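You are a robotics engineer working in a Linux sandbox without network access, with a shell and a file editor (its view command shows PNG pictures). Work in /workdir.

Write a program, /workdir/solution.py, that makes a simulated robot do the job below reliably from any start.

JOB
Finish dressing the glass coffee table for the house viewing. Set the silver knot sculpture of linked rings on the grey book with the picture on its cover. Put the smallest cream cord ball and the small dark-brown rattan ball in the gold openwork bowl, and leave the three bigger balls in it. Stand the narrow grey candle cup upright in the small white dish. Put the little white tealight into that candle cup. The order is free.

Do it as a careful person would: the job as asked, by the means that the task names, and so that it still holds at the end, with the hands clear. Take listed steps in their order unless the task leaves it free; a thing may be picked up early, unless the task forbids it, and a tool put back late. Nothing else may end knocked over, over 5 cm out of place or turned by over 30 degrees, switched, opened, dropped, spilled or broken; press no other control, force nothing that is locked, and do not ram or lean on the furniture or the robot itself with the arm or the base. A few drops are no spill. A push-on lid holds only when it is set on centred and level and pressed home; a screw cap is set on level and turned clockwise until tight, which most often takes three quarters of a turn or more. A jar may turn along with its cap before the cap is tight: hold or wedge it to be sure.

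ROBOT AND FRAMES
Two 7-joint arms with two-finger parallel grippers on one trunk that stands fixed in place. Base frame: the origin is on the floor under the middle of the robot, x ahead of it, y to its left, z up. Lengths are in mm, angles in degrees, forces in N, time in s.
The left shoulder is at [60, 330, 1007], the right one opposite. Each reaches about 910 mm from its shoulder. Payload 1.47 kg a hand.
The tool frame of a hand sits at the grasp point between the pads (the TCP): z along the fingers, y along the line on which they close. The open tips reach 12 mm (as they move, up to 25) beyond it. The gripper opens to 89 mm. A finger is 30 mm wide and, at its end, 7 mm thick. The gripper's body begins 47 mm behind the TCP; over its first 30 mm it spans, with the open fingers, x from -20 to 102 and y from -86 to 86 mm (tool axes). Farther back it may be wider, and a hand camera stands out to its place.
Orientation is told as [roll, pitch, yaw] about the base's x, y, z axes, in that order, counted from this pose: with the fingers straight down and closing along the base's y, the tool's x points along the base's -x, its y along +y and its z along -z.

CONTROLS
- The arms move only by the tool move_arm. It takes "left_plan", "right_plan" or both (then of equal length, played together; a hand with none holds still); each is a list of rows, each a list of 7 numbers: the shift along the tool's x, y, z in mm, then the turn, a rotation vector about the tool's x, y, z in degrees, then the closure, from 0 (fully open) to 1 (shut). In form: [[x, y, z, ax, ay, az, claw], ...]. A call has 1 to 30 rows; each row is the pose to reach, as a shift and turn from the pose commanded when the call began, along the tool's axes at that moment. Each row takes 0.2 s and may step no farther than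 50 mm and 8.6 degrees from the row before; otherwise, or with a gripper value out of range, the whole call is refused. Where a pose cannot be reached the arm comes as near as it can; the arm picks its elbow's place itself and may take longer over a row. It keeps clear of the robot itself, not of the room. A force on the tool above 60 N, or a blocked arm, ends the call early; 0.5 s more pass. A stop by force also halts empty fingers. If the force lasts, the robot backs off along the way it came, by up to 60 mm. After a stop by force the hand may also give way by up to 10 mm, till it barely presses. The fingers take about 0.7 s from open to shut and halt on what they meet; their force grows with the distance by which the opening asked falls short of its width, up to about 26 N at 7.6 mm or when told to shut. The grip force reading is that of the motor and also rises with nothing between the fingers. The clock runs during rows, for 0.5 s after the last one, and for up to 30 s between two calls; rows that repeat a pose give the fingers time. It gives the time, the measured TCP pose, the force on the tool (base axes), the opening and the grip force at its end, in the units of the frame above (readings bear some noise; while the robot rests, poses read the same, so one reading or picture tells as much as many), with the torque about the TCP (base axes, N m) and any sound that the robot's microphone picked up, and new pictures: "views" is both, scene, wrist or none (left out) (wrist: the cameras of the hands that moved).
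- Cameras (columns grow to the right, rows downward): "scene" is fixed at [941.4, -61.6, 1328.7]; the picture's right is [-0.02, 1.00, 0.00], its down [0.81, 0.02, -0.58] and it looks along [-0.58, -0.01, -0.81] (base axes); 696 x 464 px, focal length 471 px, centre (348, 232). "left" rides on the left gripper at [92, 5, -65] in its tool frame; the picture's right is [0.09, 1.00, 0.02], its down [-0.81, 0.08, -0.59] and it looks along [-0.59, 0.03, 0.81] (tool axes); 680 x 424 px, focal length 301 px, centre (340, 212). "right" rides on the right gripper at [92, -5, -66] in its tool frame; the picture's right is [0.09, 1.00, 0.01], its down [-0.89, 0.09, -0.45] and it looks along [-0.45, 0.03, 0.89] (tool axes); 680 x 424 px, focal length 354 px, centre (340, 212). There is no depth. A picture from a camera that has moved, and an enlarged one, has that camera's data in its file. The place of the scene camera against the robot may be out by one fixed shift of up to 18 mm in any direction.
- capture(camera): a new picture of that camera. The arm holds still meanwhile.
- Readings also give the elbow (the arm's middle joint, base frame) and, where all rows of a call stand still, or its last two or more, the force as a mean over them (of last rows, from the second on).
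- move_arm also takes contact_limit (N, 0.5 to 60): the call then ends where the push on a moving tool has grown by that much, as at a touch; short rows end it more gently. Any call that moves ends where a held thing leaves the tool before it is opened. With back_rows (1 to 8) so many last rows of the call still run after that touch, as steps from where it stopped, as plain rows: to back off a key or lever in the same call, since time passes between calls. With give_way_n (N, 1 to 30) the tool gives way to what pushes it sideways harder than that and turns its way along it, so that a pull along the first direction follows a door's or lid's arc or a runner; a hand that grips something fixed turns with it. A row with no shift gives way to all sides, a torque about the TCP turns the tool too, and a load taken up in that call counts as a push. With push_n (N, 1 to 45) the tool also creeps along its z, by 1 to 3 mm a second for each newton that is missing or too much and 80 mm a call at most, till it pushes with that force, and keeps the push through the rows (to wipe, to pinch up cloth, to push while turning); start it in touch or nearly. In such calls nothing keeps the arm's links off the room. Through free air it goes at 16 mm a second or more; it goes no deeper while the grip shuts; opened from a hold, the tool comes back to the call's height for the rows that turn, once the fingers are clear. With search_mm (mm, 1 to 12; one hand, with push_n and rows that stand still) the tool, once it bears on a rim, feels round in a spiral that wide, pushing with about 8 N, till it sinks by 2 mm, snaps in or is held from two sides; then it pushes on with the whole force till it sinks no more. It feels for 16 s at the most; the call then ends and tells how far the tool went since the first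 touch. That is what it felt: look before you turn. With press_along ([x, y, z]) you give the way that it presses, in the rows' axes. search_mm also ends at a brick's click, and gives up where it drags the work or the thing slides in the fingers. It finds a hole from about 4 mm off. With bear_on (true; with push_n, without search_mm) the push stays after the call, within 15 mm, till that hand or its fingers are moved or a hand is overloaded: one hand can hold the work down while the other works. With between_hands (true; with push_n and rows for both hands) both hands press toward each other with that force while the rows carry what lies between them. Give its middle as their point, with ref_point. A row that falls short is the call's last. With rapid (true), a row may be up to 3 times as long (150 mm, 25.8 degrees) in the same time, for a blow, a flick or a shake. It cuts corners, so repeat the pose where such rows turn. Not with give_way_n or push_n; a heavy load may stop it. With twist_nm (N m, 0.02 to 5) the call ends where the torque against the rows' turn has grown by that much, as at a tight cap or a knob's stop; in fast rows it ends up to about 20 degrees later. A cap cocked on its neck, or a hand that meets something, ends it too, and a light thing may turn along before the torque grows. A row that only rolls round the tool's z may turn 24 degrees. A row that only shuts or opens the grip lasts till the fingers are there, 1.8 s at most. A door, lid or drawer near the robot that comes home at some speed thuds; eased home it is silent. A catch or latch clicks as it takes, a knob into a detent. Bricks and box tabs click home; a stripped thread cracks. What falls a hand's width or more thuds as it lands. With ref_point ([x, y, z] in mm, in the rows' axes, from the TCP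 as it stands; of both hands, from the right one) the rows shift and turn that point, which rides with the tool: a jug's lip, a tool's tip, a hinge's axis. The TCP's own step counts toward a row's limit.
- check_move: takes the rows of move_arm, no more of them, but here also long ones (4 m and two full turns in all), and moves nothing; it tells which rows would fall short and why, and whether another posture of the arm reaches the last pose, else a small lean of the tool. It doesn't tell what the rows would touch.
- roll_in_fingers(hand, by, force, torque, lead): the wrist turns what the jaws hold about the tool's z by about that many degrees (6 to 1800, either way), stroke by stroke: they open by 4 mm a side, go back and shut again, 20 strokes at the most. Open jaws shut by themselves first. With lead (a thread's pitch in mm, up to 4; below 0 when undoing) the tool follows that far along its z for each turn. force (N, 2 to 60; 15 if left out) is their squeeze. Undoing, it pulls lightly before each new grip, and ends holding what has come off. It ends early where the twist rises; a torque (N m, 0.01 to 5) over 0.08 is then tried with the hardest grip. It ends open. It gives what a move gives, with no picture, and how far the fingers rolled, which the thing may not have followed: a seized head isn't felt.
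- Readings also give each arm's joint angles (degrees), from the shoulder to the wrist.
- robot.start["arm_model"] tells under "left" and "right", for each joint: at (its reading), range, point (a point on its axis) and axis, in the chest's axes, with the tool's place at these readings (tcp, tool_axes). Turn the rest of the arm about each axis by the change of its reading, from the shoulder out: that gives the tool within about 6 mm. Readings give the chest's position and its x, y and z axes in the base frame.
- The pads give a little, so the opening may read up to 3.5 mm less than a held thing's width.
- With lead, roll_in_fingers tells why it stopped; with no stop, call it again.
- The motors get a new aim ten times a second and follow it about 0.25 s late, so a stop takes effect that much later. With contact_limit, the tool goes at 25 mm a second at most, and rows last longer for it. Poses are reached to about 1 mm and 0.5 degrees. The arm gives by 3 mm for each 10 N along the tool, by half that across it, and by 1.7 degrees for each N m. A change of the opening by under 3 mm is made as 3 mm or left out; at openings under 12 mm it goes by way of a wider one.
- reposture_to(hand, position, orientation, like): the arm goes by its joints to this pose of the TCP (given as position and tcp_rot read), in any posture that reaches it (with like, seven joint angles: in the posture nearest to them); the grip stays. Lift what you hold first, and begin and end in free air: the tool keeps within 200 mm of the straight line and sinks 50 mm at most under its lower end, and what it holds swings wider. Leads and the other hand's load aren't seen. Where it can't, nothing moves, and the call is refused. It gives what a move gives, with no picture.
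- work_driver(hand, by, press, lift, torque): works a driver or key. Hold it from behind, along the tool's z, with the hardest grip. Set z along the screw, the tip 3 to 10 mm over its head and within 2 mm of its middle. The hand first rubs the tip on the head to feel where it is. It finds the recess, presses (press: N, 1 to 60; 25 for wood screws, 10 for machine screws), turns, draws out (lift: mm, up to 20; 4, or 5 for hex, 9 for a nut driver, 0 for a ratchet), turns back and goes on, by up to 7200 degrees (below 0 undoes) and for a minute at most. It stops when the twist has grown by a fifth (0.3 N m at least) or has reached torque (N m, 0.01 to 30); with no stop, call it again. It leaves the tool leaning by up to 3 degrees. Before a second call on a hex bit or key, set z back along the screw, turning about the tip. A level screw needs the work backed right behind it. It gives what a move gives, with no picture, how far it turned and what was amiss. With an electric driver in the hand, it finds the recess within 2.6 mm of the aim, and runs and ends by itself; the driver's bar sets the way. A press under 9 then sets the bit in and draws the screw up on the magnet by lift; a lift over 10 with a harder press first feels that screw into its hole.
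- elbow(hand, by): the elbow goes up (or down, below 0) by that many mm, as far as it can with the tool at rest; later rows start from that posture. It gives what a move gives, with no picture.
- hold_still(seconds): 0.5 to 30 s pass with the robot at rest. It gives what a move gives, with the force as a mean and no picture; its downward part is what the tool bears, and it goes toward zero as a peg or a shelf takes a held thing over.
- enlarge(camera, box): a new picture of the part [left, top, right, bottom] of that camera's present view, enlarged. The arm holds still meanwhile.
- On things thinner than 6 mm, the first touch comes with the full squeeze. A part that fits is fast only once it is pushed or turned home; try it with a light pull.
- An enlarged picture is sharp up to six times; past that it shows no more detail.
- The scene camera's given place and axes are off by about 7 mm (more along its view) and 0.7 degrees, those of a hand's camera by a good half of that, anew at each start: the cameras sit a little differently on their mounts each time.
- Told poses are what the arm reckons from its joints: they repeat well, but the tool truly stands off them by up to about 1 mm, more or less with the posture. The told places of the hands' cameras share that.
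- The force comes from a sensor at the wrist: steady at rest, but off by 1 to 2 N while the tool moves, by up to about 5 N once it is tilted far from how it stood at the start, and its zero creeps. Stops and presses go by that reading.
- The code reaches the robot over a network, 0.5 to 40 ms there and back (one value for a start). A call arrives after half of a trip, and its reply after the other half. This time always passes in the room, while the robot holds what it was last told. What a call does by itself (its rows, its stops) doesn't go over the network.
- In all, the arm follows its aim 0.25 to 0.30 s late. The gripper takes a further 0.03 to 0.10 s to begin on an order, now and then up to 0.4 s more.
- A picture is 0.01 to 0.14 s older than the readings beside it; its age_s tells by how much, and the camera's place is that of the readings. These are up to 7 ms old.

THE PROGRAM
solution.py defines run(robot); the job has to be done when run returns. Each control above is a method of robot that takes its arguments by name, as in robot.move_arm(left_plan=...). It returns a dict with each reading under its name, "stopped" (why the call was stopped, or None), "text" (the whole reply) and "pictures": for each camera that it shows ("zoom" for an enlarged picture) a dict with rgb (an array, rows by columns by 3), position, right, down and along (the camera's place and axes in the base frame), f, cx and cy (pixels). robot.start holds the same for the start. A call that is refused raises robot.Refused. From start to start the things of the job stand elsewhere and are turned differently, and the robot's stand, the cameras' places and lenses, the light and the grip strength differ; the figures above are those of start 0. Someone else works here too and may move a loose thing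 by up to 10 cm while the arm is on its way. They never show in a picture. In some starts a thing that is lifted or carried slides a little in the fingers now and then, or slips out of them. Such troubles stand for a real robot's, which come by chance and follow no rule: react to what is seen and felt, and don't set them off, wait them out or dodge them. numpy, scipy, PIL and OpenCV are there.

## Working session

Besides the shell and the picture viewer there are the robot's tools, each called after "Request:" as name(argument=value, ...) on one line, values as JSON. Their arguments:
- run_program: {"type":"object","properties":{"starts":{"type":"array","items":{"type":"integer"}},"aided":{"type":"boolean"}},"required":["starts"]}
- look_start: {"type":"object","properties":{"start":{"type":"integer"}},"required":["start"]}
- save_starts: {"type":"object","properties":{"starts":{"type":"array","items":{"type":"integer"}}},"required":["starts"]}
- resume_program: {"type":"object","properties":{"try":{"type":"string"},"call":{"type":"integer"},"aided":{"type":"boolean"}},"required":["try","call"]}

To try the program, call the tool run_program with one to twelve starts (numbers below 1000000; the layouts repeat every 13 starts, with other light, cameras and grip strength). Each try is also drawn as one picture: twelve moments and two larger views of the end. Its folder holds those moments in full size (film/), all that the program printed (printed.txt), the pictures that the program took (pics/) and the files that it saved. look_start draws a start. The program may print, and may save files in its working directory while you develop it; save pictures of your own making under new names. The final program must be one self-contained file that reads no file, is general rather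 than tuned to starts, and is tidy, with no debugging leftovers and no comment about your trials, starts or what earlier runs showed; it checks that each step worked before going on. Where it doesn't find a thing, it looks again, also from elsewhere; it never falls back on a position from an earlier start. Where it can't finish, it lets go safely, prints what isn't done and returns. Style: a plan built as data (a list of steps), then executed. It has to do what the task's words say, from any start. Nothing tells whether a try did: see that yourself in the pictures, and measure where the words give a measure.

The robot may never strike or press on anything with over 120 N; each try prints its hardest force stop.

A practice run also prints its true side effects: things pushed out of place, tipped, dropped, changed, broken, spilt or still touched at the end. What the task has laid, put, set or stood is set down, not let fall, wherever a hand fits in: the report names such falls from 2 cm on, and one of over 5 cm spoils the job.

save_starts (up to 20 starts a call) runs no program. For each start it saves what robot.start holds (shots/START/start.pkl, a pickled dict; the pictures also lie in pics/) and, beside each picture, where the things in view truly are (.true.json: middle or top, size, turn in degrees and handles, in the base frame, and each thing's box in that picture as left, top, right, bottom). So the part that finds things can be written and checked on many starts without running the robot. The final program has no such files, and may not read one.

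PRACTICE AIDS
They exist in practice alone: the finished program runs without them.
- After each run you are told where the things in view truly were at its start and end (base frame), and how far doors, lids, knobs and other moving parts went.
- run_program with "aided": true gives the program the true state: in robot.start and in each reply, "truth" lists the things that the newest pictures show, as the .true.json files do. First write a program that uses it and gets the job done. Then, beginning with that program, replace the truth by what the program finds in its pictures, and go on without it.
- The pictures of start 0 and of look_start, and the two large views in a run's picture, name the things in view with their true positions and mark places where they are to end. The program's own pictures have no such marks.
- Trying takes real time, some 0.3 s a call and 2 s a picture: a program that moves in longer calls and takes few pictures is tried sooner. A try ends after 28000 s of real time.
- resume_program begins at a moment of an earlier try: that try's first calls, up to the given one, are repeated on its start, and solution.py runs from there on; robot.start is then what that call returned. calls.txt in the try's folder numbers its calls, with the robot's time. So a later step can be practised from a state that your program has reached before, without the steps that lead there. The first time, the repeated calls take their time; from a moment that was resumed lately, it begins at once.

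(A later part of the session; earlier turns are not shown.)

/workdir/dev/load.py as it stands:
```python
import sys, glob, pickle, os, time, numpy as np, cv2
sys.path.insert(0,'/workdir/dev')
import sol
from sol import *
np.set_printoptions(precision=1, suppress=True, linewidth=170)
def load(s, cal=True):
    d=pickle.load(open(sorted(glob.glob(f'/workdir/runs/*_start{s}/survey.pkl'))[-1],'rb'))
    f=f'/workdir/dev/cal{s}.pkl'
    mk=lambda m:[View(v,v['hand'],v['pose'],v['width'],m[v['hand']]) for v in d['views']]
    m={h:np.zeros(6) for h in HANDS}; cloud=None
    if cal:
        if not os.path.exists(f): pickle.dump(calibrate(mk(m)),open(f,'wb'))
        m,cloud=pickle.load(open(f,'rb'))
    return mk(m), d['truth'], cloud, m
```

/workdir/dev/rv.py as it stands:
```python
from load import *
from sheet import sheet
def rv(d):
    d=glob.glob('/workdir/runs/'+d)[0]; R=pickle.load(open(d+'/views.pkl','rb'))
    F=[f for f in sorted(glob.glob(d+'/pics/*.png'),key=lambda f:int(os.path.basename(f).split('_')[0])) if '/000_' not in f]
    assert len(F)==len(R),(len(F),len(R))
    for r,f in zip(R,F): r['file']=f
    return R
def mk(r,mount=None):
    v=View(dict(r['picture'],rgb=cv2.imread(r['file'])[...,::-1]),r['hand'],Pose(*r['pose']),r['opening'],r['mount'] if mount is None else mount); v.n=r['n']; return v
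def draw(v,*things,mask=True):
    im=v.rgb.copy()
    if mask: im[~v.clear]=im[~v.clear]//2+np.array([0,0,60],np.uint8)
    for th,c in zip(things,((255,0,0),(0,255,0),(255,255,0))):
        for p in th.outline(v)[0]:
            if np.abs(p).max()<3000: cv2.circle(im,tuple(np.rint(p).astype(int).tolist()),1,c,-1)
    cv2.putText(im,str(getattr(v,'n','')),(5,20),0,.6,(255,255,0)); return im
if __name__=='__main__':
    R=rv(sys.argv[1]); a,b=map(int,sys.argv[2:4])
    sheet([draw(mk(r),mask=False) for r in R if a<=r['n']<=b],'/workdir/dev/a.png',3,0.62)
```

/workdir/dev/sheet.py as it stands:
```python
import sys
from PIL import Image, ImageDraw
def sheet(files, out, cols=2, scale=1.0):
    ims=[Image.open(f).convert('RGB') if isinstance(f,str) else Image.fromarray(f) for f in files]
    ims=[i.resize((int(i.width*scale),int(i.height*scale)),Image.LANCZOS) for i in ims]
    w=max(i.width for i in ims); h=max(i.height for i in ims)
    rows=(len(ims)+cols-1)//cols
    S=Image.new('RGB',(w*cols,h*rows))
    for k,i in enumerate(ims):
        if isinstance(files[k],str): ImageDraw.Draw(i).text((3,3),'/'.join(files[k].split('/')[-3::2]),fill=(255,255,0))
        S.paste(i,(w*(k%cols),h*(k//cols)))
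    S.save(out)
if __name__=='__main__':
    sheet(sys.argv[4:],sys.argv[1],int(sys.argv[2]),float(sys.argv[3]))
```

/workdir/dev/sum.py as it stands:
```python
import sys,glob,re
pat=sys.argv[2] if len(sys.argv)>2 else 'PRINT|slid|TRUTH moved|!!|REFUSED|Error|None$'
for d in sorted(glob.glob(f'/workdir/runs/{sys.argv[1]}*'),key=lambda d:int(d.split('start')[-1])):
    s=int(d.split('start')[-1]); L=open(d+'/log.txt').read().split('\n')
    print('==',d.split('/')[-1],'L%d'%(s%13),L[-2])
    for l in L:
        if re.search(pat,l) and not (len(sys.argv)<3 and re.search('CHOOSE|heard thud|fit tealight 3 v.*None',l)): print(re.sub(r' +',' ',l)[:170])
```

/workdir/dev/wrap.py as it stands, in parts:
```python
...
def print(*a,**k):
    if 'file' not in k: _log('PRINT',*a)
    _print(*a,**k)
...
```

Request:
run_program(starts=[59,61,62,63,64,67,68,71,73,80], aided=true)

```text
start 59: the program ran to its end; ended at 354 s after 232 calls; force stops 0; side effects: none; picture: runs/018_start59/film.png
truly, at the start (base frame, mm): knot sculpture middle [465.0, -263.0, 423.0], turned -7.0 degrees; grey design book middle [475.0, -64.0, 428.0], turned -93.0 degrees; small cotton cord ball middle [684.0, 63.0, 409.0], turned -97.0 degrees; small rattan ball middle [307.0, 160.0, 408.0], turned -96.0 degrees; narrow candle cup middle [634.0, -280.0, 420.0], turned -97.0 degrees; trinket dish top [274.0, -44.0, 386.0], turned 6.0 degrees; tealight middle [639.0, -58.0, 387.0], turned -72.0 degrees; votive top [634.0, -280.0, 383.0], turned -97.0 degrees; medium twine ball middle [455.0, 311.0, 449.0], turned 129.0 degrees; medium cotton cord ball middle [533.0, 296.0, 451.0], turned 127.0 degrees; grey design book cover middle [476.0, -64.0, 438.0], turned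 to -0.0 degrees (shut 0.0, open 175.0); openwork bowl middle [498.0, 327.0, 445.0], turned 132.0 degrees; medium cotton cord ball middle [505.0, 373.0, 450.0], turned 134.0 degrees; black photo book cover middle [480.0, -40.0, 416.0], turned to -0.0 degrees (shut 0.0, open 175.0); black photo book middle [481.0, -40.0, 398.0], turned 93.0 degrees; glass coffee table middle [483.0, 109.0, 189.0], turned -97.0 degrees
truly, at the end (base frame, mm): knot sculpture middle [474.0, -64.0, 483.0], turned 106.0 degrees; grey design book middle [475.0, -64.0, 428.0], turned -93.0 degrees; small cotton cord ball middle [482.0, 244.0, 463.0], turned 171.0 degrees; openwork bowl top [496.0, 321.0, 407.0], turned 131.0 degrees; small rattan ball middle [569.0, 352.0, 461.0], turned -63.0 degrees; narrow candle cup middle [274.0, -43.0, 427.0], turned -47.0 degrees; trinket dish top [274.0, -44.0, 386.0], turned 6.0 degrees; tealight middle [277.0, -47.0, 397.0], turned -28.0 degrees; votive top [274.0, -43.0, 390.0], turned -47.0 degrees; medium cotton cord ball middle [503.0, 370.0, 450.0], turned 134.0 degrees; medium twine ball middle [453.0, 307.0, 449.0], turned 129.0 degrees; openwork bowl middle [496.0, 321.0, 445.0], turned 131.0 degrees; medium cotton cord ball middle [531.0, 293.0, 449.0], turned 123.0 degrees
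truly, parts that move: grey design book cover turns from 0 (shut) to 175 (open) degrees: -0 at the start, -0 to -0 on the way, -0 at the end; black photo book cover turns from 0 (shut) to 175 (open) degrees: -0 at the start, -0 to -0 on the way, -0 at the end

start 61: the program ran to its end; ended at 341 s after 222 calls; force stops 0; side effects: none; picture: runs/018_start61/film.png
truly, at the start (base frame, mm): knot sculpture middle [394.0, -315.0, 435.0], turned 6.0 degrees; grey design book middle [486.0, -77.0, 440.0], turned 81.0 degrees; small cotton cord ball middle [664.0, 46.0, 422.0], turned -48.0 degrees; small rattan ball middle [252.0, -2.0, 421.0], turned 57.0 degrees; narrow candle cup middle [668.0, -296.0, 433.0], turned -147.0 degrees; trinket dish top [265.0, -167.0, 399.0], turned -85.0 degrees; tealight middle [665.0, -154.0, 399.0], turned 105.0 degrees; votive top [668.0, -296.0, 395.0], turned -147.0 degrees; medium cotton cord ball middle [450.0, 298.0, 464.0], turned 77.0 degrees; medium cotton cord ball middle [398.0, 230.0, 466.0], turned 69.0 degrees; openwork bowl middle [406.0, 278.0, 460.0], turned 75.0 degrees; grey design book cover middle [484.0, -76.0, 450.0], turned to -0.0 degrees (shut 0.0, open 175.0); trinket dish middle [265.0, -167.0, 402.0], turned -85.0 degrees; black photo book cover middle [473.0, -93.0, 427.0], turned to -0.0 degrees (shut 0.0, open 175.0); medium twine ball middle [368.0, 307.0, 464.0], turned 71.0 degrees; black photo book middle [475.0, -94.0, 410.0], turned 81.0 degrees
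truly, at the end (base frame, mm): knot sculpture middle [486.0, -76.0, 495.0], turned 100.0 degrees; grey design book middle [486.0, -77.0, 440.0], turned 81.0 degrees; small cotton cord ball middle [414.0, 375.0, 480.0], turned 53.0 degrees; small rattan ball middle [464.0, 241.0, 478.0], turned 78.0 degrees; narrow candle cup middle [267.0, -164.0, 441.0], turned -107.0 degrees; trinket dish top [265.0, -167.0, 399.0], turned -85.0 degrees; tealight middle [266.0, -165.0, 410.0], turned 117.0 degrees; votive top [267.0, -164.0, 402.0], turned -107.0 degrees; medium twine ball middle [363.0, 323.0, 464.0], turned 69.0 degrees; medium cotton cord ball middle [446.0, 311.0, 464.0], turned 74.0 degrees; openwork bowl middle [400.0, 293.0, 460.0], turned 73.0 degrees; medium cotton cord ball middle [391.0, 245.0, 466.0], turned 70.0 degrees
truly, parts that move: grey design book cover turns from 0 (shut) to 175 (open) degrees: -0 at the start, -0 to -0 on the way, -0 at the end; black photo book cover turns from 0 (shut) to 175 (open) degrees: -0 at the start, -0 to -0 on the way, -0 at the end

start 62: the program ran to its end; ended at 339 s after 221 calls; force stops 0; side effects: none; picture: runs/018_start62/film.png
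truly, at the start (base frame, mm): knot sculpture middle [560.0, -289.0, 432.0], turned -143.0 degrees; grey design book middle [508.0, -83.0, 437.0], turned -168.0 degrees; small cotton cord ball middle [695.0, 31.0, 423.0], turned 62.0 degrees; openwork bowl top [441.0, 272.0, 420.0], turned 180.0 degrees; small rattan ball middle [308.0, 1.0, 421.0], turned 167.0 degrees; narrow candle cup middle [738.0, -150.0, 434.0], turned -143.0 degrees; trinket dish top [333.0, -179.0, 399.0], turned -121.0 degrees; tealight middle [705.0, -60.0, 399.0], turned -1.0 degrees; votive top [738.0, -150.0, 395.0], turned -143.0 degrees; medium cotton cord ball middle [490.0, 278.0, 466.0], turned 174.0 degrees; medium twine ball middle [423.0, 228.0, 465.0], turned 176.0 degrees; openwork bowl middle [441.0, 272.0, 461.0], turned 180.0 degrees; medium cotton cord ball middle [410.0, 310.0, 465.0], turned -178.0 degrees; grey design book cover middle [509.0, -85.0, 446.0], turned to -0.0 degrees (shut 0.0, open 175.0); black photo book cover middle [522.0, -89.0, 425.0], turned to -0.0 degrees (shut 0.0, open 175.0)
truly, at the end (base frame, mm): knot sculpture middle [507.0, -83.0, 488.0], turned -138.0 degrees; grey design book middle [508.0, -83.0, 437.0], turned -168.0 degrees; small cotton cord ball middle [471.0, 351.0, 479.0], turned 124.0 degrees; openwork bowl top [440.0, 273.0, 420.0], turned 179.0 degrees; small rattan ball middle [491.0, 205.0, 480.0], turned 167.0 degrees; narrow candle cup middle [332.0, -179.0, 441.0], turned -123.0 degrees; trinket dish top [333.0, -179.0, 399.0], turned -121.0 degrees; tealight middle [329.0, -175.0, 420.0], turned 39.0 degrees; votive top [332.0, -179.0, 402.0], turned -123.0 degrees; medium cotton cord ball middle [409.0, 312.0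, 466.0], turned -178.0 degrees; medium cotton cord ball middle [490.0, 277.0, 467.0], turned 167.0 degrees; openwork bowl middle [440.0, 273.0, 461.0], turned 179.0 degrees; medium twine ball middle [421.0, 229.0, 465.0], turned 176.0 degrees
truly, parts that move: grey design book cover turns from 0 (shut) to 175 (open) degrees: -0 at the start, -0 to -0 on the way, -0 at the end; black photo book cover turns from 0 (shut) to 175 (open) degrees: -0 at the start, -0 to -0 on the way, -0 at the end

start 63: the program ran to its end; ended at 337 s after 222 calls; force stops 0; side effects: none; picture: runs/018_start63/film.png
truly, at the start (base frame, mm): knot sculpture middle [496.0, -241.0, 436.0], turned 0.0 degrees; grey design book middle [478.0, -40.0, 441.0], turned -97.0 degrees; small cotton cord ball middle [684.0, 92.0, 423.0], turned -36.0 degrees; openwork bowl top [453.0, 348.0, 421.0], turned 2.0 degrees; small rattan ball middle [260.0, 49.0, 422.0], turned 114.0 degrees; narrow candle cup middle [670.0, -236.0, 434.0], turned -90.0 degrees; trinket dish top [267.0, -94.0, 399.0], turned -179.0 degrees; tealight middle [683.0, -21.0, 400.0], turned 153.0 degrees; votive top [670.0, -236.0, 396.0], turned -90.0 degrees; medium cotton cord ball middle [485.0, 312.0, 465.0], turned 4.0 degrees; grey design book cover middle [480.0, -40.0, 450.0], turned to -0.0 degrees (shut 0.0, open 175.0); openwork bowl middle [453.0, 348.0, 460.0], turned 2.0 degrees; medium twine ball middle [469.0, 392.0, 464.0], turned -1.0 degrees; medium cotton cord ball middle [405.0, 341.0, 466.0], turned -3.0 degrees; trinket dish middle [267.0, -94.0, 403.0], turned -179.0 degrees; black photo book cover middle [485.0, -21.0, 428.0], turned to -0.0 degrees (shut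 0.0, open 175.0)
truly, at the end (base frame, mm): knot sculpture middle [479.0, -40.0, 495.0], turned 113.0 degrees; grey design book middle [478.0, -40.0, 441.0], turned -97.0 degrees; small cotton cord ball middle [399.0, 411.0, 480.0], turned -71.0 degrees; small rattan ball middle [532.0, 361.0, 478.0], turned 175.0 degrees; narrow candle cup middle [267.0, -94.0, 441.0], turned -52.0 degrees; trinket dish top [267.0, -94.0, 399.0], turned -179.0 degrees; votive top [267.0, -94.0, 403.0], turned -52.0 degrees; medium twine ball middle [469.0, 391.0, 464.0], turned -2.0 degrees; medium cotton cord ball middle [405.0, 339.0, 466.0], turned 1.0 degrees; openwork bowl middle [453.0, 348.0, 460.0], turned 2.0 degrees; medium cotton cord ball middle [484.0, 310.0, 465.0], turned 5.0 degrees
truly, parts that move: grey design book cover turns from 0 (shut) to 175 (open) degrees: -0 at the start, -0 to -0 on the way, -0 at the end; black photo book cover turns from 0 (shut) to 175 (open) degrees: -0 at the start, -0 to -0 on the way, -0 at the end

start 64: the program ran to its end; ended at 498 s after 330 calls; force stops 0; side effects: none; picture: runs/018_start64/film.png
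truly, at the start (base frame, mm): knot sculpture middle [470.0, -206.0, 425.0], turned 167.0 degrees; grey design book middle [501.0, 17.0, 430.0], turned -95.0 degrees; small cotton cord ball middle [676.0, 109.0, 415.0], turned -94.0 degrees; small rattan ball middle [304.0, 186.0, 414.0], turned -94.0 degrees; narrow candle cup middle [667.0, -218.0, 426.0], turned -31.0 degrees; trinket dish top [273.0, 39.0, 392.0], turned 162.0 degrees; tealight middle [666.0, 17.0, 392.0], turned 126.0 degrees; votive top [667.0, -218.0, 388.0], turned -31.0 degrees; medium cotton cord ball middle [496.0, 299.0, 459.0], turned 90.0 degrees; medium twine ball middle [440.0, 361.0, 457.0], turned 92.0 degrees; openwork bowl middle [486.0, 348.0, 454.0], turned 96.0 degrees; medium cotton cord ball middle [521.0, 382.0, 458.0], turned 98.0 degrees; grey design book cover middle [503.0, 17.0, 439.0], turned to -0.0 degrees (shut 0.0, open 175.0); black photo book cover middle [488.0, 1.0, 418.0], turned to -0.0 degrees (shut 0.0, open 175.0); glass coffee table middle [480.0, 143.0, 195.0], turned -94.0 degrees; black photo book middle [490.0, 1.0, 402.0], turned 83.0 degrees
truly, at the end (base frame, mm): knot sculpture middle [501.0, 18.0, 482.0], turned 115.0 degrees; grey design book middle [501.0, 17.0, 430.0], turned -95.0 degrees; small cotton cord ball middle [566.0, 323.0, 473.0], turned -85.0 degrees; openwork bowl top [487.0, 348.0, 413.0], turned 96.0 degrees; small rattan ball middle [424.0, 292.0, 470.0], turned 42.0 degrees; narrow candle cup middle [272.0, 41.0, 434.0], turned 9.0 degrees; trinket dish top [273.0, 40.0, 392.0], turned 162.0 degrees; votive top [272.0, 41.0, 395.0], turned 9.0 degrees; medium twine ball middle [441.0, 364.0, 457.0], turned 93.0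 degrees; medium cotton cord ball middle [523.0, 383.0, 459.0], turned 99.0 degrees; openwork bowl middle [487.0, 348.0, 454.0], turned 96.0 degrees; medium cotton cord ball middle [496.0, 300.0, 459.0], turned 81.0 degrees
truly, parts that move: grey design book cover turns from 0 (shut) to 175 (open) degrees: -0 at the start, -0 to -0 on the way, -0 at the end; black photo book cover turns from 0 (shut) to 175 (open) degrees: -0 at the start, -0 to -0 on the way, -0 at the end
stand the candle cup in the dish: the candle cup has slid in the fingers
stand the candle cup in the dish: the candle cup has slid in the fingers

start 67: the program ran to its end; ended at 328 s after 220 calls; force stops 0; side effects: none; picture: runs/018_start67/film.png
truly, at the start (base frame, mm): knot sculpture middle [525.0, 264.0, 435.0], turned 174.0 degrees; grey design book middle [538.0, 72.0, 440.0], turned 85.0 degrees; small cotton cord ball middle [312.0, -75.0, 422.0], turned 85.0 degrees; small rattan ball middle [690.0, -166.0, 422.0], turned 84.0 degrees; narrow candle cup middle [330.0, 251.0, 434.0], turned 75.0 degrees; trinket dish top [742.0, 179.0, 400.0], turned -77.0 degrees; tealight middle [347.0, 79.0, 400.0], turned -11.0 degrees; votive top [330.0, 251.0, 396.0], turned 75.0 degrees; medium cotton cord ball middle [525.0, -259.0, 466.0], turned -154.0 degrees; medium cotton cord ball middle [442.0, -272.0, 465.0], turned -147.0 degrees; openwork bowl middle [487.0, -288.0, 460.0], turned -149.0 degrees; medium twine ball middle [495.0, -335.0, 464.0], turned -152.0 degrees; grey design book cover middle [537.0, 72.0, 450.0], turned to -0.0 degrees (shut 0.0, open 175.0); black photo book cover middle [514.0, 51.0, 428.0], turned to -0.0 degrees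 (shut 0.0, open 175.0); glass coffee table middle [511.0, -116.0, 199.0], turned 84.0 degrees; black photo book middle [512.0, 51.0, 411.0], turned -95.0 degrees
truly, at the end (base frame, mm): knot sculpture middle [539.0, 71.0, 494.0], turned -126.0 degrees; grey design book middle [538.0, 72.0, 440.0], turned 85.0 degrees; small cotton cord ball middle [565.0, -319.0, 480.0], turned 8.0 degrees; small rattan ball middle [424.0, -339.0, 478.0], turned 124.0 degrees; narrow candle cup middle [742.0, 179.0, 441.0], turned 85.0 degrees; medium twine ball middle [494.0, -334.0, 464.0], turned -153.0 degrees; medium cotton cord ball middle [442.0, -272.0, 465.0], turned -147.0 degrees; openwork bowl middle [487.0, -288.0, 460.0], turned -149.0 degrees; medium cotton cord ball middle [525.0, -258.0, 466.0], turned -151.0 degrees
truly, parts that move: grey design book cover turns from 0 (shut) to 175 (open) degrees: -0 at the start, -0 to -0 on the way, -0 at the end; black photo book cover turns from 0 (shut) to 175 (open) degrees: -0 at the start, -0 to -0 on the way, -0 at the end

start 68: the program ran to its end; ended at 459 s after 309 calls; force stops 0; side effects: none; picture: runs/018_start68/film.png
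truly, at the start (base frame, mm): knot sculpture middle [510.0, -250.0, 426.0], turned -175.0 degrees; grey design book middle [486.0, -17.0, 430.0], turned -98.0 degrees; small cotton cord ball middle [682.0, -52.0, 416.0], turned 170.0 degrees; small rattan ball middle [311.0, 54.0, 415.0], turned -104.0 degrees; narrow candle cup middle [704.0, -223.0, 428.0], turned -86.0 degrees; trinket dish top [306.0, -184.0, 393.0], turned 85.0 degrees; tealight middle [718.0, -135.0, 393.0], turned -22.0 degrees; votive top [704.0, -223.0, 389.0], turned -86.0 degrees; medium cotton cord ball middle [517.0, 336.0, 460.0], turned 170.0 degrees; medium twine ball middle [447.0, 291.0, 458.0], turned 173.0 degrees; grey design book cover middle [488.0, -17.0, 439.0], turned to -0.0 degrees (shut 0.0, open 175.0)
truly, at the end (base frame, mm): knot sculpture middle [485.0, -16.0, 481.0], turned -78.0 degrees; grey design book middle [486.0, -17.0, 430.0], turned -98.0 degrees; small cotton cord ball middle [510.0, 258.0, 473.0], turned -89.0 degrees; small rattan ball middle [385.0, 329.0, 471.0], turned -38.0 degrees; narrow candle cup middle [306.0, -183.0, 435.0], turned -67.0 degrees; trinket dish top [306.0, -184.0, 393.0], turned 85.0 degrees; tealight middle [302.0, -182.0, 404.0], turned 11.0 degrees; votive top [306.0, -183.0, 396.0], turned -67.0 degrees; medium cotton cord ball middle [441.0, 373.0, 459.0], turned 176.0 degrees; openwork bowl middle [467.0, 330.0, 455.0], turned 175.0 degrees; medium cotton cord ball middle [516.0, 332.0, 460.0], turned 165.0 degrees; medium twine ball middle [443.0, 290.0, 458.0], turned 170.0 degrees
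truly, parts that move: grey design book cover turns from 0 (shut) to 175 (open) degrees: -0 at the start, -0 to -0 on the way, -0 at the end; black photo book cover turns from 0 (shut) to 175 (open) degrees: -0 at the start, -0 to -0 on the way, -0 at the end
put the rattan ball in the bowl: the rattan ball did not stay where it was put
stand the candle cup in the dish: the candle cup is not where it was

start 71: the program ran to its end; ended at 378 s after 254 calls; force stops 0; side effects: none; picture: runs/018_start71/film.png
truly, at the start (base frame, mm): knot sculpture middle [530.0, -289.0, 448.0], turned -4.0 degrees; grey design book middle [522.0, -93.0, 453.0], turned -81.0 degrees; small cotton cord ball middle [732.0, 60.0, 436.0], turned -94.0 degrees; small rattan ball middle [303.0, 35.0, 436.0], turned 142.0 degrees; narrow candle cup middle [724.0, -281.0, 448.0], turned -17.0 degrees; trinket dish top [311.0, -85.0, 413.0], turned -106.0 degrees; tealight middle [706.0, -184.0, 414.0], turned -161.0 degrees; votive top [724.0, -281.0, 410.0], turned -17.0 degrees; medium cotton cord ball middle [535.0, 250.0, 480.0], turned 65.0 degrees; medium cotton cord ball middle [591.0, 313.0, 479.0], turned 72.0 degrees; openwork bowl middle [546.0, 297.0, 474.0], turned 70.0 degrees; grey design book cover middle [524.0, -93.0, 462.0], turned to -0.0 degrees (shut 0.0, open 175.0); medium twine ball middle [510.0, 328.0, 478.0], turned 67.0 degrees; black photo book cover middle [514.0, -86.0, 441.0], turned to -0.0 degrees (shut 0.0, open 175.0); glass coffee table middle [530.0, 95.0, 210.0], turned -94.0 degrees; black photo book middle [516.0, -86.0, 424.0], turned 89.0 degrees
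truly, at the end (base frame, mm): knot sculpture middle [522.0, -93.0, 505.0], turned 98.0 degrees; grey design book middle [522.0, -93.0, 453.0], turned -81.0 degrees; small cotton cord ball middle [467.0, 269.0, 494.0], turned -85.0 degrees; small rattan ball middle [607.0, 243.0, 491.0], turned 140.0 degrees; narrow candle cup middle [311.0, -86.0, 455.0], turned 23.0 degrees; trinket dish top [311.0, -85.0, 413.0], turned -106.0 degrees; tealight middle [307.0, -84.0, 425.0], turned -131.0 degrees; votive top [311.0, -86.0, 417.0], turned 23.0 degrees; medium twine ball middle [511.0, 329.0, 479.0], turned 67.0 degrees; openwork bowl middle [546.0, 297.0, 474.0], turned 70.0 degrees; medium cotton cord ball middle [592.0, 313.0, 479.0], turned 74.0 degrees; medium cotton cord ball middle [536.0, 250.0, 480.0], turned 59.0 degrees
truly, parts that move: grey design book cover turns from 0 (shut) to 175 (open) degrees: -0 at the start, -0 to -0 on the way, -0 at the end; black photo book cover turns from 0 (shut) to 175 (open) degrees: -0 at the start, -0 to -0 on the way, -0 at the end

start 73: the program ran to its end; ended at 364 s after 253 calls; force stops 0; side effects: none; picture: runs/018_start73/film.png
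truly, at the start (base frame, mm): knot sculpture middle [534.0, -301.0, 435.0], turned 2.0 degrees; grey design book middle [510.0, -108.0, 440.0], turned -162.0 degrees; small cotton cord ball middle [711.0, -59.0, 424.0], turned -64.0 degrees; small rattan ball middle [262.0, 10.0, 423.0], turned 100.0 degrees; narrow candle cup middle [707.0, -290.0, 435.0], turned -88.0 degrees; trinket dish top [309.0, -202.0, 401.0], turned 77.0 degrees; tealight middle [724.0, -198.0, 401.0], turned 83.0 degrees; votive top [707.0, -290.0, 397.0], turned -88.0 degrees; medium cotton cord ball middle [516.0, 213.0, 466.0], turned 11.0 degrees; grey design book cover middle [511.0, -109.0, 450.0], turned to -0.0 degrees (shut 0.0, open 175.0); trinket dish middle [309.0, -202.0, 404.0], turned 77.0 degrees; black photo book cover middle [522.0, -92.0, 428.0], turned to -0.0 degrees (shut 0.0, open 175.0); medium cotton cord ball middle [433.0, 233.0, 467.0], turned 3.0 degrees
truly, at the end (base frame, mm): knot sculpture middle [509.0, -108.0, 493.0], turned 47.0 degrees; grey design book middle [510.0, -108.0, 440.0], turned -162.0 degrees; small cotton cord ball middle [459.0, 162.0, 485.0], turned -14.0 degrees; small rattan ball middle [420.0, 301.0, 477.0], turned 120.0 degrees; narrow candle cup middle [309.0, -201.0, 442.0], turned -53.0 degrees; trinket dish top [309.0, -202.0, 401.0], turned 77.0 degrees; votive top [309.0, -201.0, 404.0], turned -53.0 degrees; medium twine ball middle [491.0, 288.0, 465.0], turned 9.0 degrees; medium cotton cord ball middle [432.0, 229.0, 467.0], turned -9.0 degrees; openwork bowl middle [478.0, 244.0, 462.0], turned 8.0 degrees; medium cotton cord ball middle [514.0, 209.0, 467.0], turned 12.0 degrees
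truly, parts that move: grey design book cover turns from 0 (shut) to 175 (open) degrees: -0 at the start, -0 to -0 on the way, -0 at the end; black photo book cover turns from 0 (shut) to 175 (open) degrees: -0 at the start, -0 to -0 on the way, -0 at the end
put the tealight into the cup: the tealight is not where it was

start 80: the program ran to its end; ended at 332 s after 220 calls; force stops 0; side effects: none; picture: runs/018_start80/film.png
truly, at the start (base frame, mm): knot sculpture middle [525.0, 264.0, 435.0], turned 174.0 degrees; grey design book middle [538.0, 71.0, 440.0], turned 85.0 degrees; small cotton cord ball middle [313.0, -75.0, 422.0], turned 84.0 degrees; small rattan ball middle [681.0, -161.0, 422.0], turned 84.0 degrees; narrow candle cup middle [330.0, 251.0, 434.0], turned 75.0 degrees; trinket dish top [742.0, 178.0, 400.0], turned -77.0 degrees; tealight middle [347.0, 78.0, 400.0], turned -11.0 degrees; votive top [330.0, 251.0, 396.0], turned 75.0 degrees; medium cotton cord ball middle [525.0, -259.0, 466.0], turned -154.0 degrees; medium cotton cord ball middle [442.0, -273.0, 465.0], turned -147.0 degrees; grey design book cover middle [537.0, 72.0, 450.0], turned to -0.0 degrees (shut 0.0, open 175.0); openwork bowl middle [487.0, -288.0, 460.0], turned -149.0 degrees; black photo book cover middle [514.0, 51.0, 428.0], turned to -0.0 degrees (shut 0.0, open 175.0); medium twine ball middle [495.0, -335.0, 464.0], turned -152.0 degrees
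truly, at the end (base frame, mm): knot sculpture middle [539.0, 71.0, 494.0], turned -126.0 degrees; grey design book middle [538.0, 71.0, 440.0], turned 85.0 degrees; small cotton cord ball middle [425.0, -341.0, 479.0], turned 81.0 degrees; small rattan ball middle [565.0, -319.0, 479.0], turned 64.0 degrees; narrow candle cup middle [743.0, 180.0, 441.0], turned 85.0 degrees; trinket dish top [742.0, 178.0, 400.0], turned -77.0 degrees; votive top [743.0, 180.0, 403.0], turned 85.0 degrees; medium twine ball middle [495.0, -335.0, 464.0], turned -154.0 degrees; medium cotton cord ball middle [441.0, -272.0, 465.0], turned -147.0 degrees; openwork bowl middle [487.0, -289.0, 460.0], turned -148.0 degrees; medium cotton cord ball middle [525.0, -259.0, 466.0], turned -154.0 degrees
truly, parts that move: grey design book cover turns from 0 (shut) to 175 (open) degrees: -0 at the start, -0 to -0 on the way, -0 at the end; black photo book cover turns from 0 (shut) to 175 (open) degrees: -0 at the start, -0 to -0 on the way, -0 at the end
```

```bash
cd /workdir; python dev/sum.py 018 'PRINT|slid |moved (openwork|narrow|tealight|small|trinket)|!!|REFUSED|Error|UNCONF' | cut -c1-130 | grep -v 'heard thud'
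```

```text
== 018_start59 L7 232 353.7 END cpu 36
 63 115.2 UNCONFIRMED bowl shown 0.62
101 170.6 TRUTH moved small cotton cord ball [ 3. -2. 0.] -> [687.0, 61.0, 409.0] 29
113 188.7 TRUTH moved small rattan ball [-1. -3. 0.] -> [572.0, 355.0, 464.0] 7
114 190.8 TRUTH moved small rattan ball [-1. -4. 0.] -> [571.0, 351.0, 464.0] 7
114 190.8 TRUTH moved openwork bowl [-2. -4. 0.] -> [496.0, 321.0, 445.0] 0
115 192.0 TRUTH moved small cotton cord ball [ 4. 1. -3.] -> [482.0, 244.0, 463.0] 48
115 192.0 TRUTH moved small rattan ball [-2. 1. -3.] -> [569.0, 352.0, 461.0] 10
185 284.9 TRUTH moved tealight [ 3. -4. -75.] -> [277.0, -47.0, 397.0] 0
== 018_start61 L9 222 340.7 END cpu 35
 91 154.1 TRUTH moved small cotton cord ball [ 3. -2. 0.] -> [667.0, 44.0, 422.0] 30
105 174.3 TRUTH moved small cotton cord ball [-6. -2. -4.] -> [415.0, 362.0, 480.0] 45
175 274.1 TRUTH moved tealight [ -3. -2. -78.] -> [266.0, -165.0, 410.0] 0
201 311.2 TRUTH moved small cotton cord ball [-1. 13. -1.] -> [414.0, 375.0, 480.0] 45
201 311.2 TRUTH moved small rattan ball [-5. 12. 1.] -> [464.0, 241.0, 478.0] 26
201 311.2 TRUTH moved openwork bowl [-4. 13. 0.] -> [400.0, 293.0, 460.0] 0
== 018_start62 L10 221 338.6 END cpu 32
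 70 127.7 TRUTH moved small rattan ball [ 1. 0. -4.] -> [491.0, 204.0, 481.0] 6
 91 157.3 TRUTH moved small cotton cord ball [ 2. -2. -2.] -> [697.0, 29.0, 421.0] 25
105 176.5 TRUTH moved small cotton cord ball [-2. -2. -6.] -> [471.0, 351.0, 479.0] 12
175 275.1 TRUTH moved tealight [ -3. 3. -70.] -> [329.0, -175.0, 420.0] 90
== 018_start63 L11 222 336.5 END cpu 34
 70 123.5 TRUTH moved small rattan ball [-4. -1. -4.] -> [533.0, 362.0, 479.0] 21
 97 162.7 TRUTH slid small cotton cord ball [-2. -0.1 2.1] tilt 40 at [429.0, 321.0, 586.0] w 47.2
175 268.0 TRUTH moved tealight [ -4. -7. -67.] -> [263.0, -99.0, 420.0] 90
== 018_start64 L12 330 498.4 END cpu 37
105 175.9 TRUTH moved small cotton cord ball [-3. 5. -5.] -> [566.0, 323.0, 473.0] 23
132 211.9 TRUTH slid narrow candle cup [-0.4 -0.3 36. ] tilt 1 at [333.0, -19.0, 496.0] w 62.4
146 231.3 PRINT stand the candle cup in the dish: the candle cup has slid in the fingers
186 287.8 TRUTH slid narrow candle cup [0.3 0.3 2.9] tilt 0 at [336.0, -18.0, 527.0] w 60.9
193 299.3 TRUTH slid narrow candle cup [-1.9 -0.3 10.7] tilt 0 at [673.0, -212.0, 437.0] w 60.9
199 307.5 PRINT stand the candle cup in the dish: the candle cup has slid in the fingers
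274 414.1 TRUTH slid tealight [-0.3 -0.7 2.5] tilt 0 at [273.0, 69.0, 559.0] w 33.9
282 424.6 TRUTH moved tealight [ 1. 3. -80.] -> [272.0, 43.0, 403.0] 0
308 461.9 TRUTH slid knot sculpture [-1.9 -0.6 2. ] tilt 4 at [409.0, 107.0, 587.0] w 20.1
== 018_start67 L2 220 328.1 END cpu 33
174 262.4 TRUTH moved tealight [ 0. 1. -78.] -> [742.0, 180.0, 411.0] 0
== 018_start68 L3 309 458.9 END cpu 44
 70 124.5 TRUTH moved small rattan ball [ 14. -2. -15.] -> [385.0, 329.0, 470.0] 29
 81 138.5 PRINT put the rattan ball in the bowl: the rattan ball did not stay where it was put
161 256.4 TRUTH moved openwork bowl [ 1. -4. 0.] -> [467.0, 330.0, 455.0] 0
162 257.8 TRUTH moved small cotton cord ball [ 8. 9. -6.] -> [511.0, 258.0, 473.0] 19
179 285.4 TRUTH moved narrow candle cup [-46. 20. 0.] -> [658.0, -203.0, 428.0] 0
181 286.4 UNCONFIRMED candle cup shown 1.00
181 286.4 PRINT stand the candle cup in the dish: the candle cup is not where it was
262 393.8 TRUTH moved tealight [ -3. 1. -80.] -> [302.0, -182.0, 404.0] 0
== 018_start71 L6 254 378.1 END cpu 36
 70 123.0 TRUTH moved small rattan ball [-2. 1. -3.] -> [607.0, 243.0, 492.0] 22
102 167.8 TRUTH moved small cotton cord ball [-1. 8. -1.] -> [709.0, 64.0, 436.0] 17
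123 196.4 TRUTH moved small cotton cord ball [ 4. -1. 1.] -> [713.0, 63.0, 437.0] 17
137 217.0 TRUTH moved small cotton cord ball [-2. 3. -4.] -> [467.0, 269.0, 494.0] 47
207 310.8 TRUTH moved tealight [ -4. 2. -79.] -> [307.0, -84.0, 425.0] 0
== 018_start73 L8 253 364.0 END cpu 34
 64 112.0 TRUTH slid small rattan ball [-2.8 -0.4 -0.3] tilt 17 at [414.0, 304.0, 511.0] w 62.3
 70 120.5 TRUTH moved small rattan ball [ 6. 0. -6.] -> [420.0, 303.0, 477.0] 6
 92 149.8 TRUTH moved small cotton cord ball [4. 0. 0.] -> [715.0, -59.0, 424.0] 19
158 243.2 TRUTH moved tealight [ -5. -57. 0.] -> [719.0, -255.0, 401.0] 0
160 244.2 UNCONFIRMED tealight shown 1.00
160 244.2 PRINT put the tealight into the cup: the tealight is not where it was
206 304.6 TRUTH moved tealight [ 8. 0. -71.] -> [318.0, -202.0, 421.0] 90
231 337.0 TRUTH slid knot sculpture [-0.1 0.3 6.3] tilt 1 at [530.0, -302.0, 510.0] w 20.6
== 018_start80 L2 220 331.5 END cpu 35
 69 120.7 TRUTH moved small rattan ball [-3. -3. -3.] -> [565.0, -318.0, 479.0] 29
104 170.1 TRUTH moved small cotton cord ball [ 2. 1. -3.] -> [425.0, -341.0, 479.0] 4
174 267.7 TRUTH moved tealight [ 0. 12. -67.] -> [743.0, 192.0, 420.0] 90
```

View /workdir/runs/018_start62/film.png

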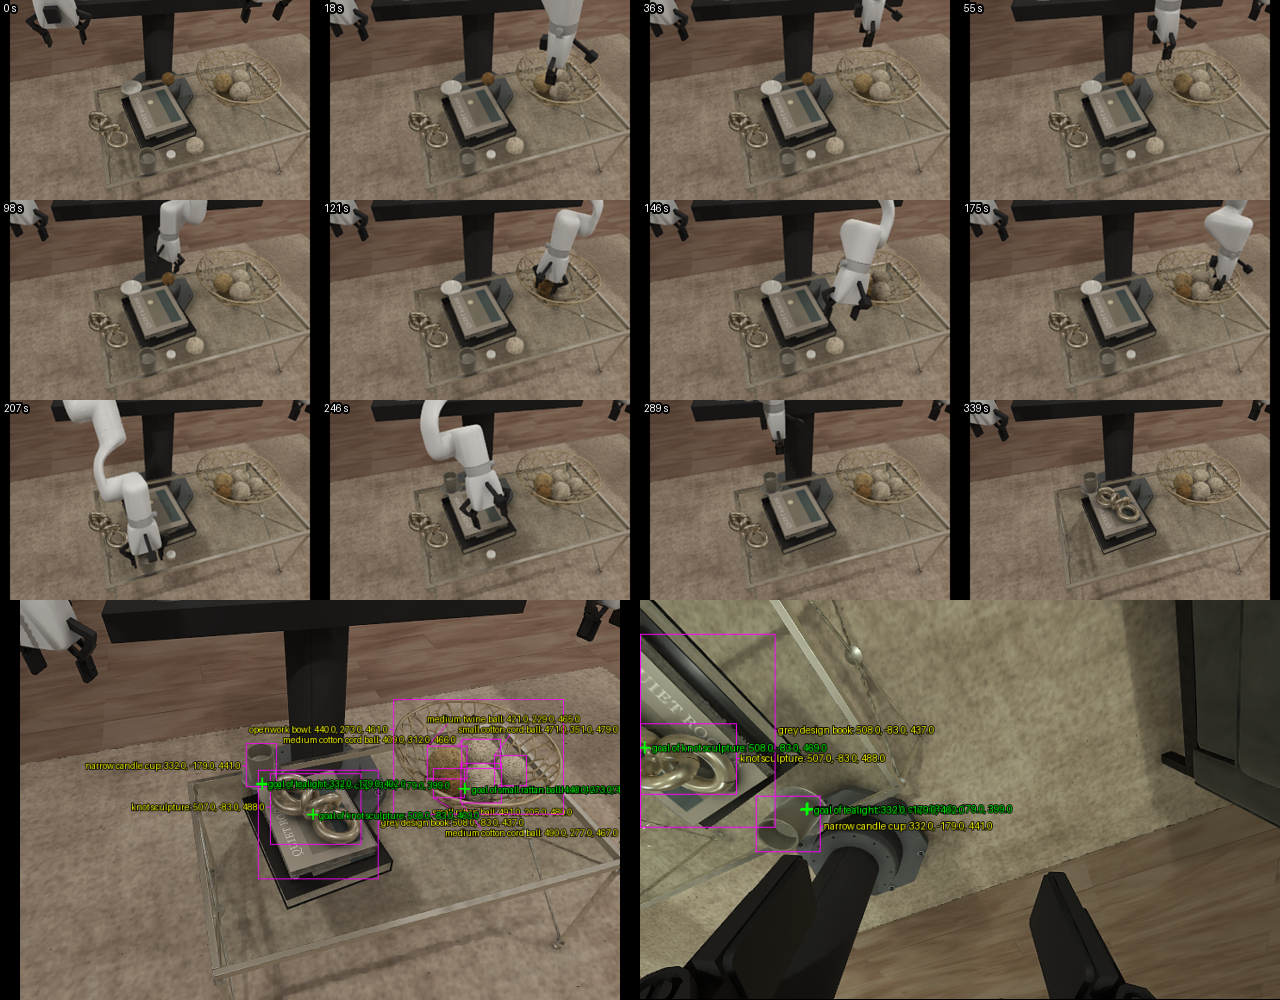

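```bash
cd /workdir && for d in runs/015* runs/018*; do echo -n "${d#runs/} "; grep -B1 -E 'TRUTH moved tealight.*-[678][0-9]\.' $d/log.txt | sed -E 's/ +/ /g; s/^ ?[0-9]+ [0-9.]+ //; s/TRUTH moved tealight//' | tr '\n' ' ' | sed -E 's/RELEASE \[[^]]*\]//; s/-> \[[^]]*\]//; s/w [0-9.]+ \[[^]]*\]/t/'; echo; done; sed -n '/^10[4-9]/,/^12[0-9]/p' runs/018_start61/log.txt | cut -c1-150; grep -E '^(12[6-9]|13[0-9]|14[0-6]|18[0-9]|19[0-9]) ' runs/018_start64/log.txt | grep -v ' fit ' | sed -E 's/ +/ /g; s/stopped in row.*\(\[/([/' | cut -c1-150
```

```text
015_start52  spin-5 lean[-0. -0.] spare22 t 0  [ -1. -1. -79.]  0 
015_start53  spin-5 lean[5. 1.] spare28 t 0  [ -1. -6. -79.]  0 
015_start54 
015_start55  spin-1 lean[6. 0.] spare69 t 0  [ 0. 0. -79.]  0 
015_start56  spin2 lean[5. 0.] spare41 t 0  [ -1. -7. -80.]  0 
015_start57  spin-1 lean[ 4. -0.] spare62 t 0  [ 8. -9. -69.]  90 
015_start58  spin-4 lean[ 5. -0.] spare80 t 0  [ 2. -2. -77.]  0 
015_start60  spin2 lean[ 5. -0.] spare76 t 0  [ -2. 3. -78.]  0 
018_start59  spin-3 lean[10. 0.] spare27 t 0  [ 3. -4. -75.]  0 
018_start61  spin2 lean[5. 0.] spare37 t 0  [ -3. -2. -78.]  0 
018_start62  spin21 lean[30. -0.] spare16 t 0  [ -3. 3. -70.]  90 
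018_start63  spin32 lean[25. 0.] spare31 t 1  [ -4. -7. -67.]  90 
018_start64  spin-16 lean[20. 0.] spare23 t 0  [ 1. 3. -80.]  0 
018_start67  spin3 lean[10. -0.] spare13 t 0  [ 0. 1. -78.]  0 
018_start68  spin30 lean[25. 0.] spare27 t 1  [ -3. 1. -80.]  0 
018_start71  spin-4 lean[10. 0.] spare59 t 0  [ -4. 2. -79.]  0 
018_start73  spin3 lean[15. 0.] spare26 t 0  [ 8. 0. -71.]  90 
018_start80  spin2 lean[10. 0.] spare11 t 0  [ 0. 12. -67.]  90 
104 173.0   stop: stopped in row 10 (left hand): the force on the tool changed by as much as was asked; the commanded pose now l ([421.2, 363.0, 491.7
104 173.0   RELEASE [421.2 363.  491.7] spin75 lean[10. -0.] spare203 w 47.2 [421.0, 364.0, 484.0] 37
105 174.3       TRUTH moved small cotton cord ball [-6. -2. -4.] -> [415.0, 362.0, 480.0] 45
116 190.8     fit  3 v 1053 p 0.2s cord ball [415.5 361.1 480.2] s0.61 k1.016 ERR [ 0.5 -0.9 -0.5]
116 190.8     fit  3 v 1369 p 0.4s bowl [404.4 278.8 392.9] s0.56 k0.984 ERR [ 0.4 -1.2  1.2]
116 190.8 CHOOSE 0.0s candle cup right [ 668.4 -299.4  449.3] spin-3 lean[0. 0.] spare31 cost 0.0 None
120 196.9     fit  1 v 49 p 0.1s candle cup [ 667.  -297.9  389.6] s0.62 k0.995 ERR [-1.  -1.9 -1.7]
129 205.8 picked w 62.4 /61.3 24.8 candle cup [ 666.3 -217.1 384.2] s0.55 k0.989 ERR [-0.7 -0.1 -0.2]
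132 211.9 TRUTH slid narrow candle cup [-0.4 -0.3 36. ] tilt 1 at [333.0, -19.0, 496.0] w 62.4
135 215.0 rest [273.1 39.2 450.4] 
137 216.0 slide 19.6
140 223.7 rest [ 666.5 -217.6 443.2] station 
142 225.7 stop: ([675.1, -213.8, 477.9], [0.3, -0.4, 0.6])
143 227.2 stop: ([674.8, -213.7, 477.9], [0.1, 0.0, 0.9])
143 227.2 RELEASE [ 674.8 -213.7 477.9] spin-0 lean[ 1. -1.] spare34 w 60.9 [674.0, -213.0, 426.0] 0
146 231.3 PRINT stand the candle cup in the dish: the candle cup has slid in the fingers
182 280.6 picked w 60.9 /61.3 23.5 candle cup [ 674.3 -211.6 384.6] s0.53 k0.989 ERR [0.3 0.4 0.1]
186 287.8 TRUTH slid narrow candle cup [0.3 0.3 2.9] tilt 0 at [336.0, -18.0, 527.0] w 60.9
188 290.1 rest [272.8 38.2 449.4] 
190 291.1 slide 2.6
193 299.3 TRUTH slid narrow candle cup [-1.9 -0.3 10.7] tilt 0 at [673.0, -212.0, 437.0] w 60.9
193 299.3 rest [ 672.8 -212.5 442.5] station 
195 302.0 stop: ([673.6, -212.6, 456.1], [0.0, 0.0, 0.2])
196 303.3 stop: ([673.2, -212.8, 456.1], [0.1, 0.0, 0.4])
196 303.3 RELEASE [ 673.2 -212.8 456.1] spin-1 lean[ 5. -0.] spare35 w 60.9 [674.0, -212.0, 426.0] 0
199 307.5 PRINT stand the candle cup in the dish: the candle cup has slid in the fingers
```

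```bash
cd /workdir && cat runs/016_start57/printed.txt runs/017_start57/printed.txt | cut -c1-200; tail -1 runs/017_start57/calls.txt; cd dev; python - <<'E'
from rv import *
ims=[]
for d in ('018_start62','018_start61'):
    R=rv(d); i=[k for k,r in enumerate(R) if r['held']=='tealight'][-1]
    ims+=[draw(mk(r),mask=False) for r in R[i:i+3]]
    print(R[i]['truth']['tealight'],R[i]['truth'].get('votive'))
sheet(ims,'/workdir/dev/a.png',3,0.65)
E
```

```text
(5, 6, 'full') 22 4 2 2 0 0 14 2 1
(0, 6, 'full') 21 4 6 20 0 24 11 0
(0, 10, 'full') 0 27 26 17 1 2 1 11
(0, 12, 'full') 3 2 2 0 3 0 16 1
(0, 2, 'full') 2 8 1 1 2 3 0 2
(0, 6, 'rapid') 7 2 1 2 2 22 5 8
(20, 8, 'full') 1 1 3 6 21 19 6 2
(5, 6, 'full') 22
(0, 1.5, 'full') 1 1 1 16 5 2 4 0 0 4 1 1 24 3 23 1
(0, 3.5, 'full') 1 2 3 4 0 11 20 1 0 4 0 3 5 22 15 0
(0, 2, 'relax') 4 0 3 3 30 1 2 5 4 0 2 0 0 0 0 1
(0, 6, 'relax') 2 0 4 1 1 0 0 1 2 1 9 25 0 6 0 0
(0, 2, 'soft') 29 0 0 0 1 2 0 1 0 1 2 1 1 24 2 11
(0, 6, 'soft') 1 4 4 1 5 1 0 1 1 1 0 0 3 19 0 4
(0, 2, 'move') 27 1 3 2 4 1 0 1 30 10 1 1 1 2 2 41
1029 1351.1 s move_arm
{'name': 'tealight', 'centre': [331.0, -178.0, 514.0], 'size': [35.0, 35.0, 16.0], 'yaw': 29.0, 'tilt': 0, 'foot_top_z': [507.0, 522.0]} {'name': 'votive', 'top': [738.0, -150.0, 395.0], 'size': [37.0, 37.0], 'yaw': -143.0}
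{'name': 'tealight', 'centre': [268.0, -163.0, 512.0], 'size': [35.0, 35.0, 15.0], 'yaw': 125.0, 'tilt': 0, 'foot_top_z': [505.0, 520.0]} {'name': 'votive', 'top': [668.0, -296.0, 395.0], 'size': [36.0, 36.0], 'yaw': -147.0}
```

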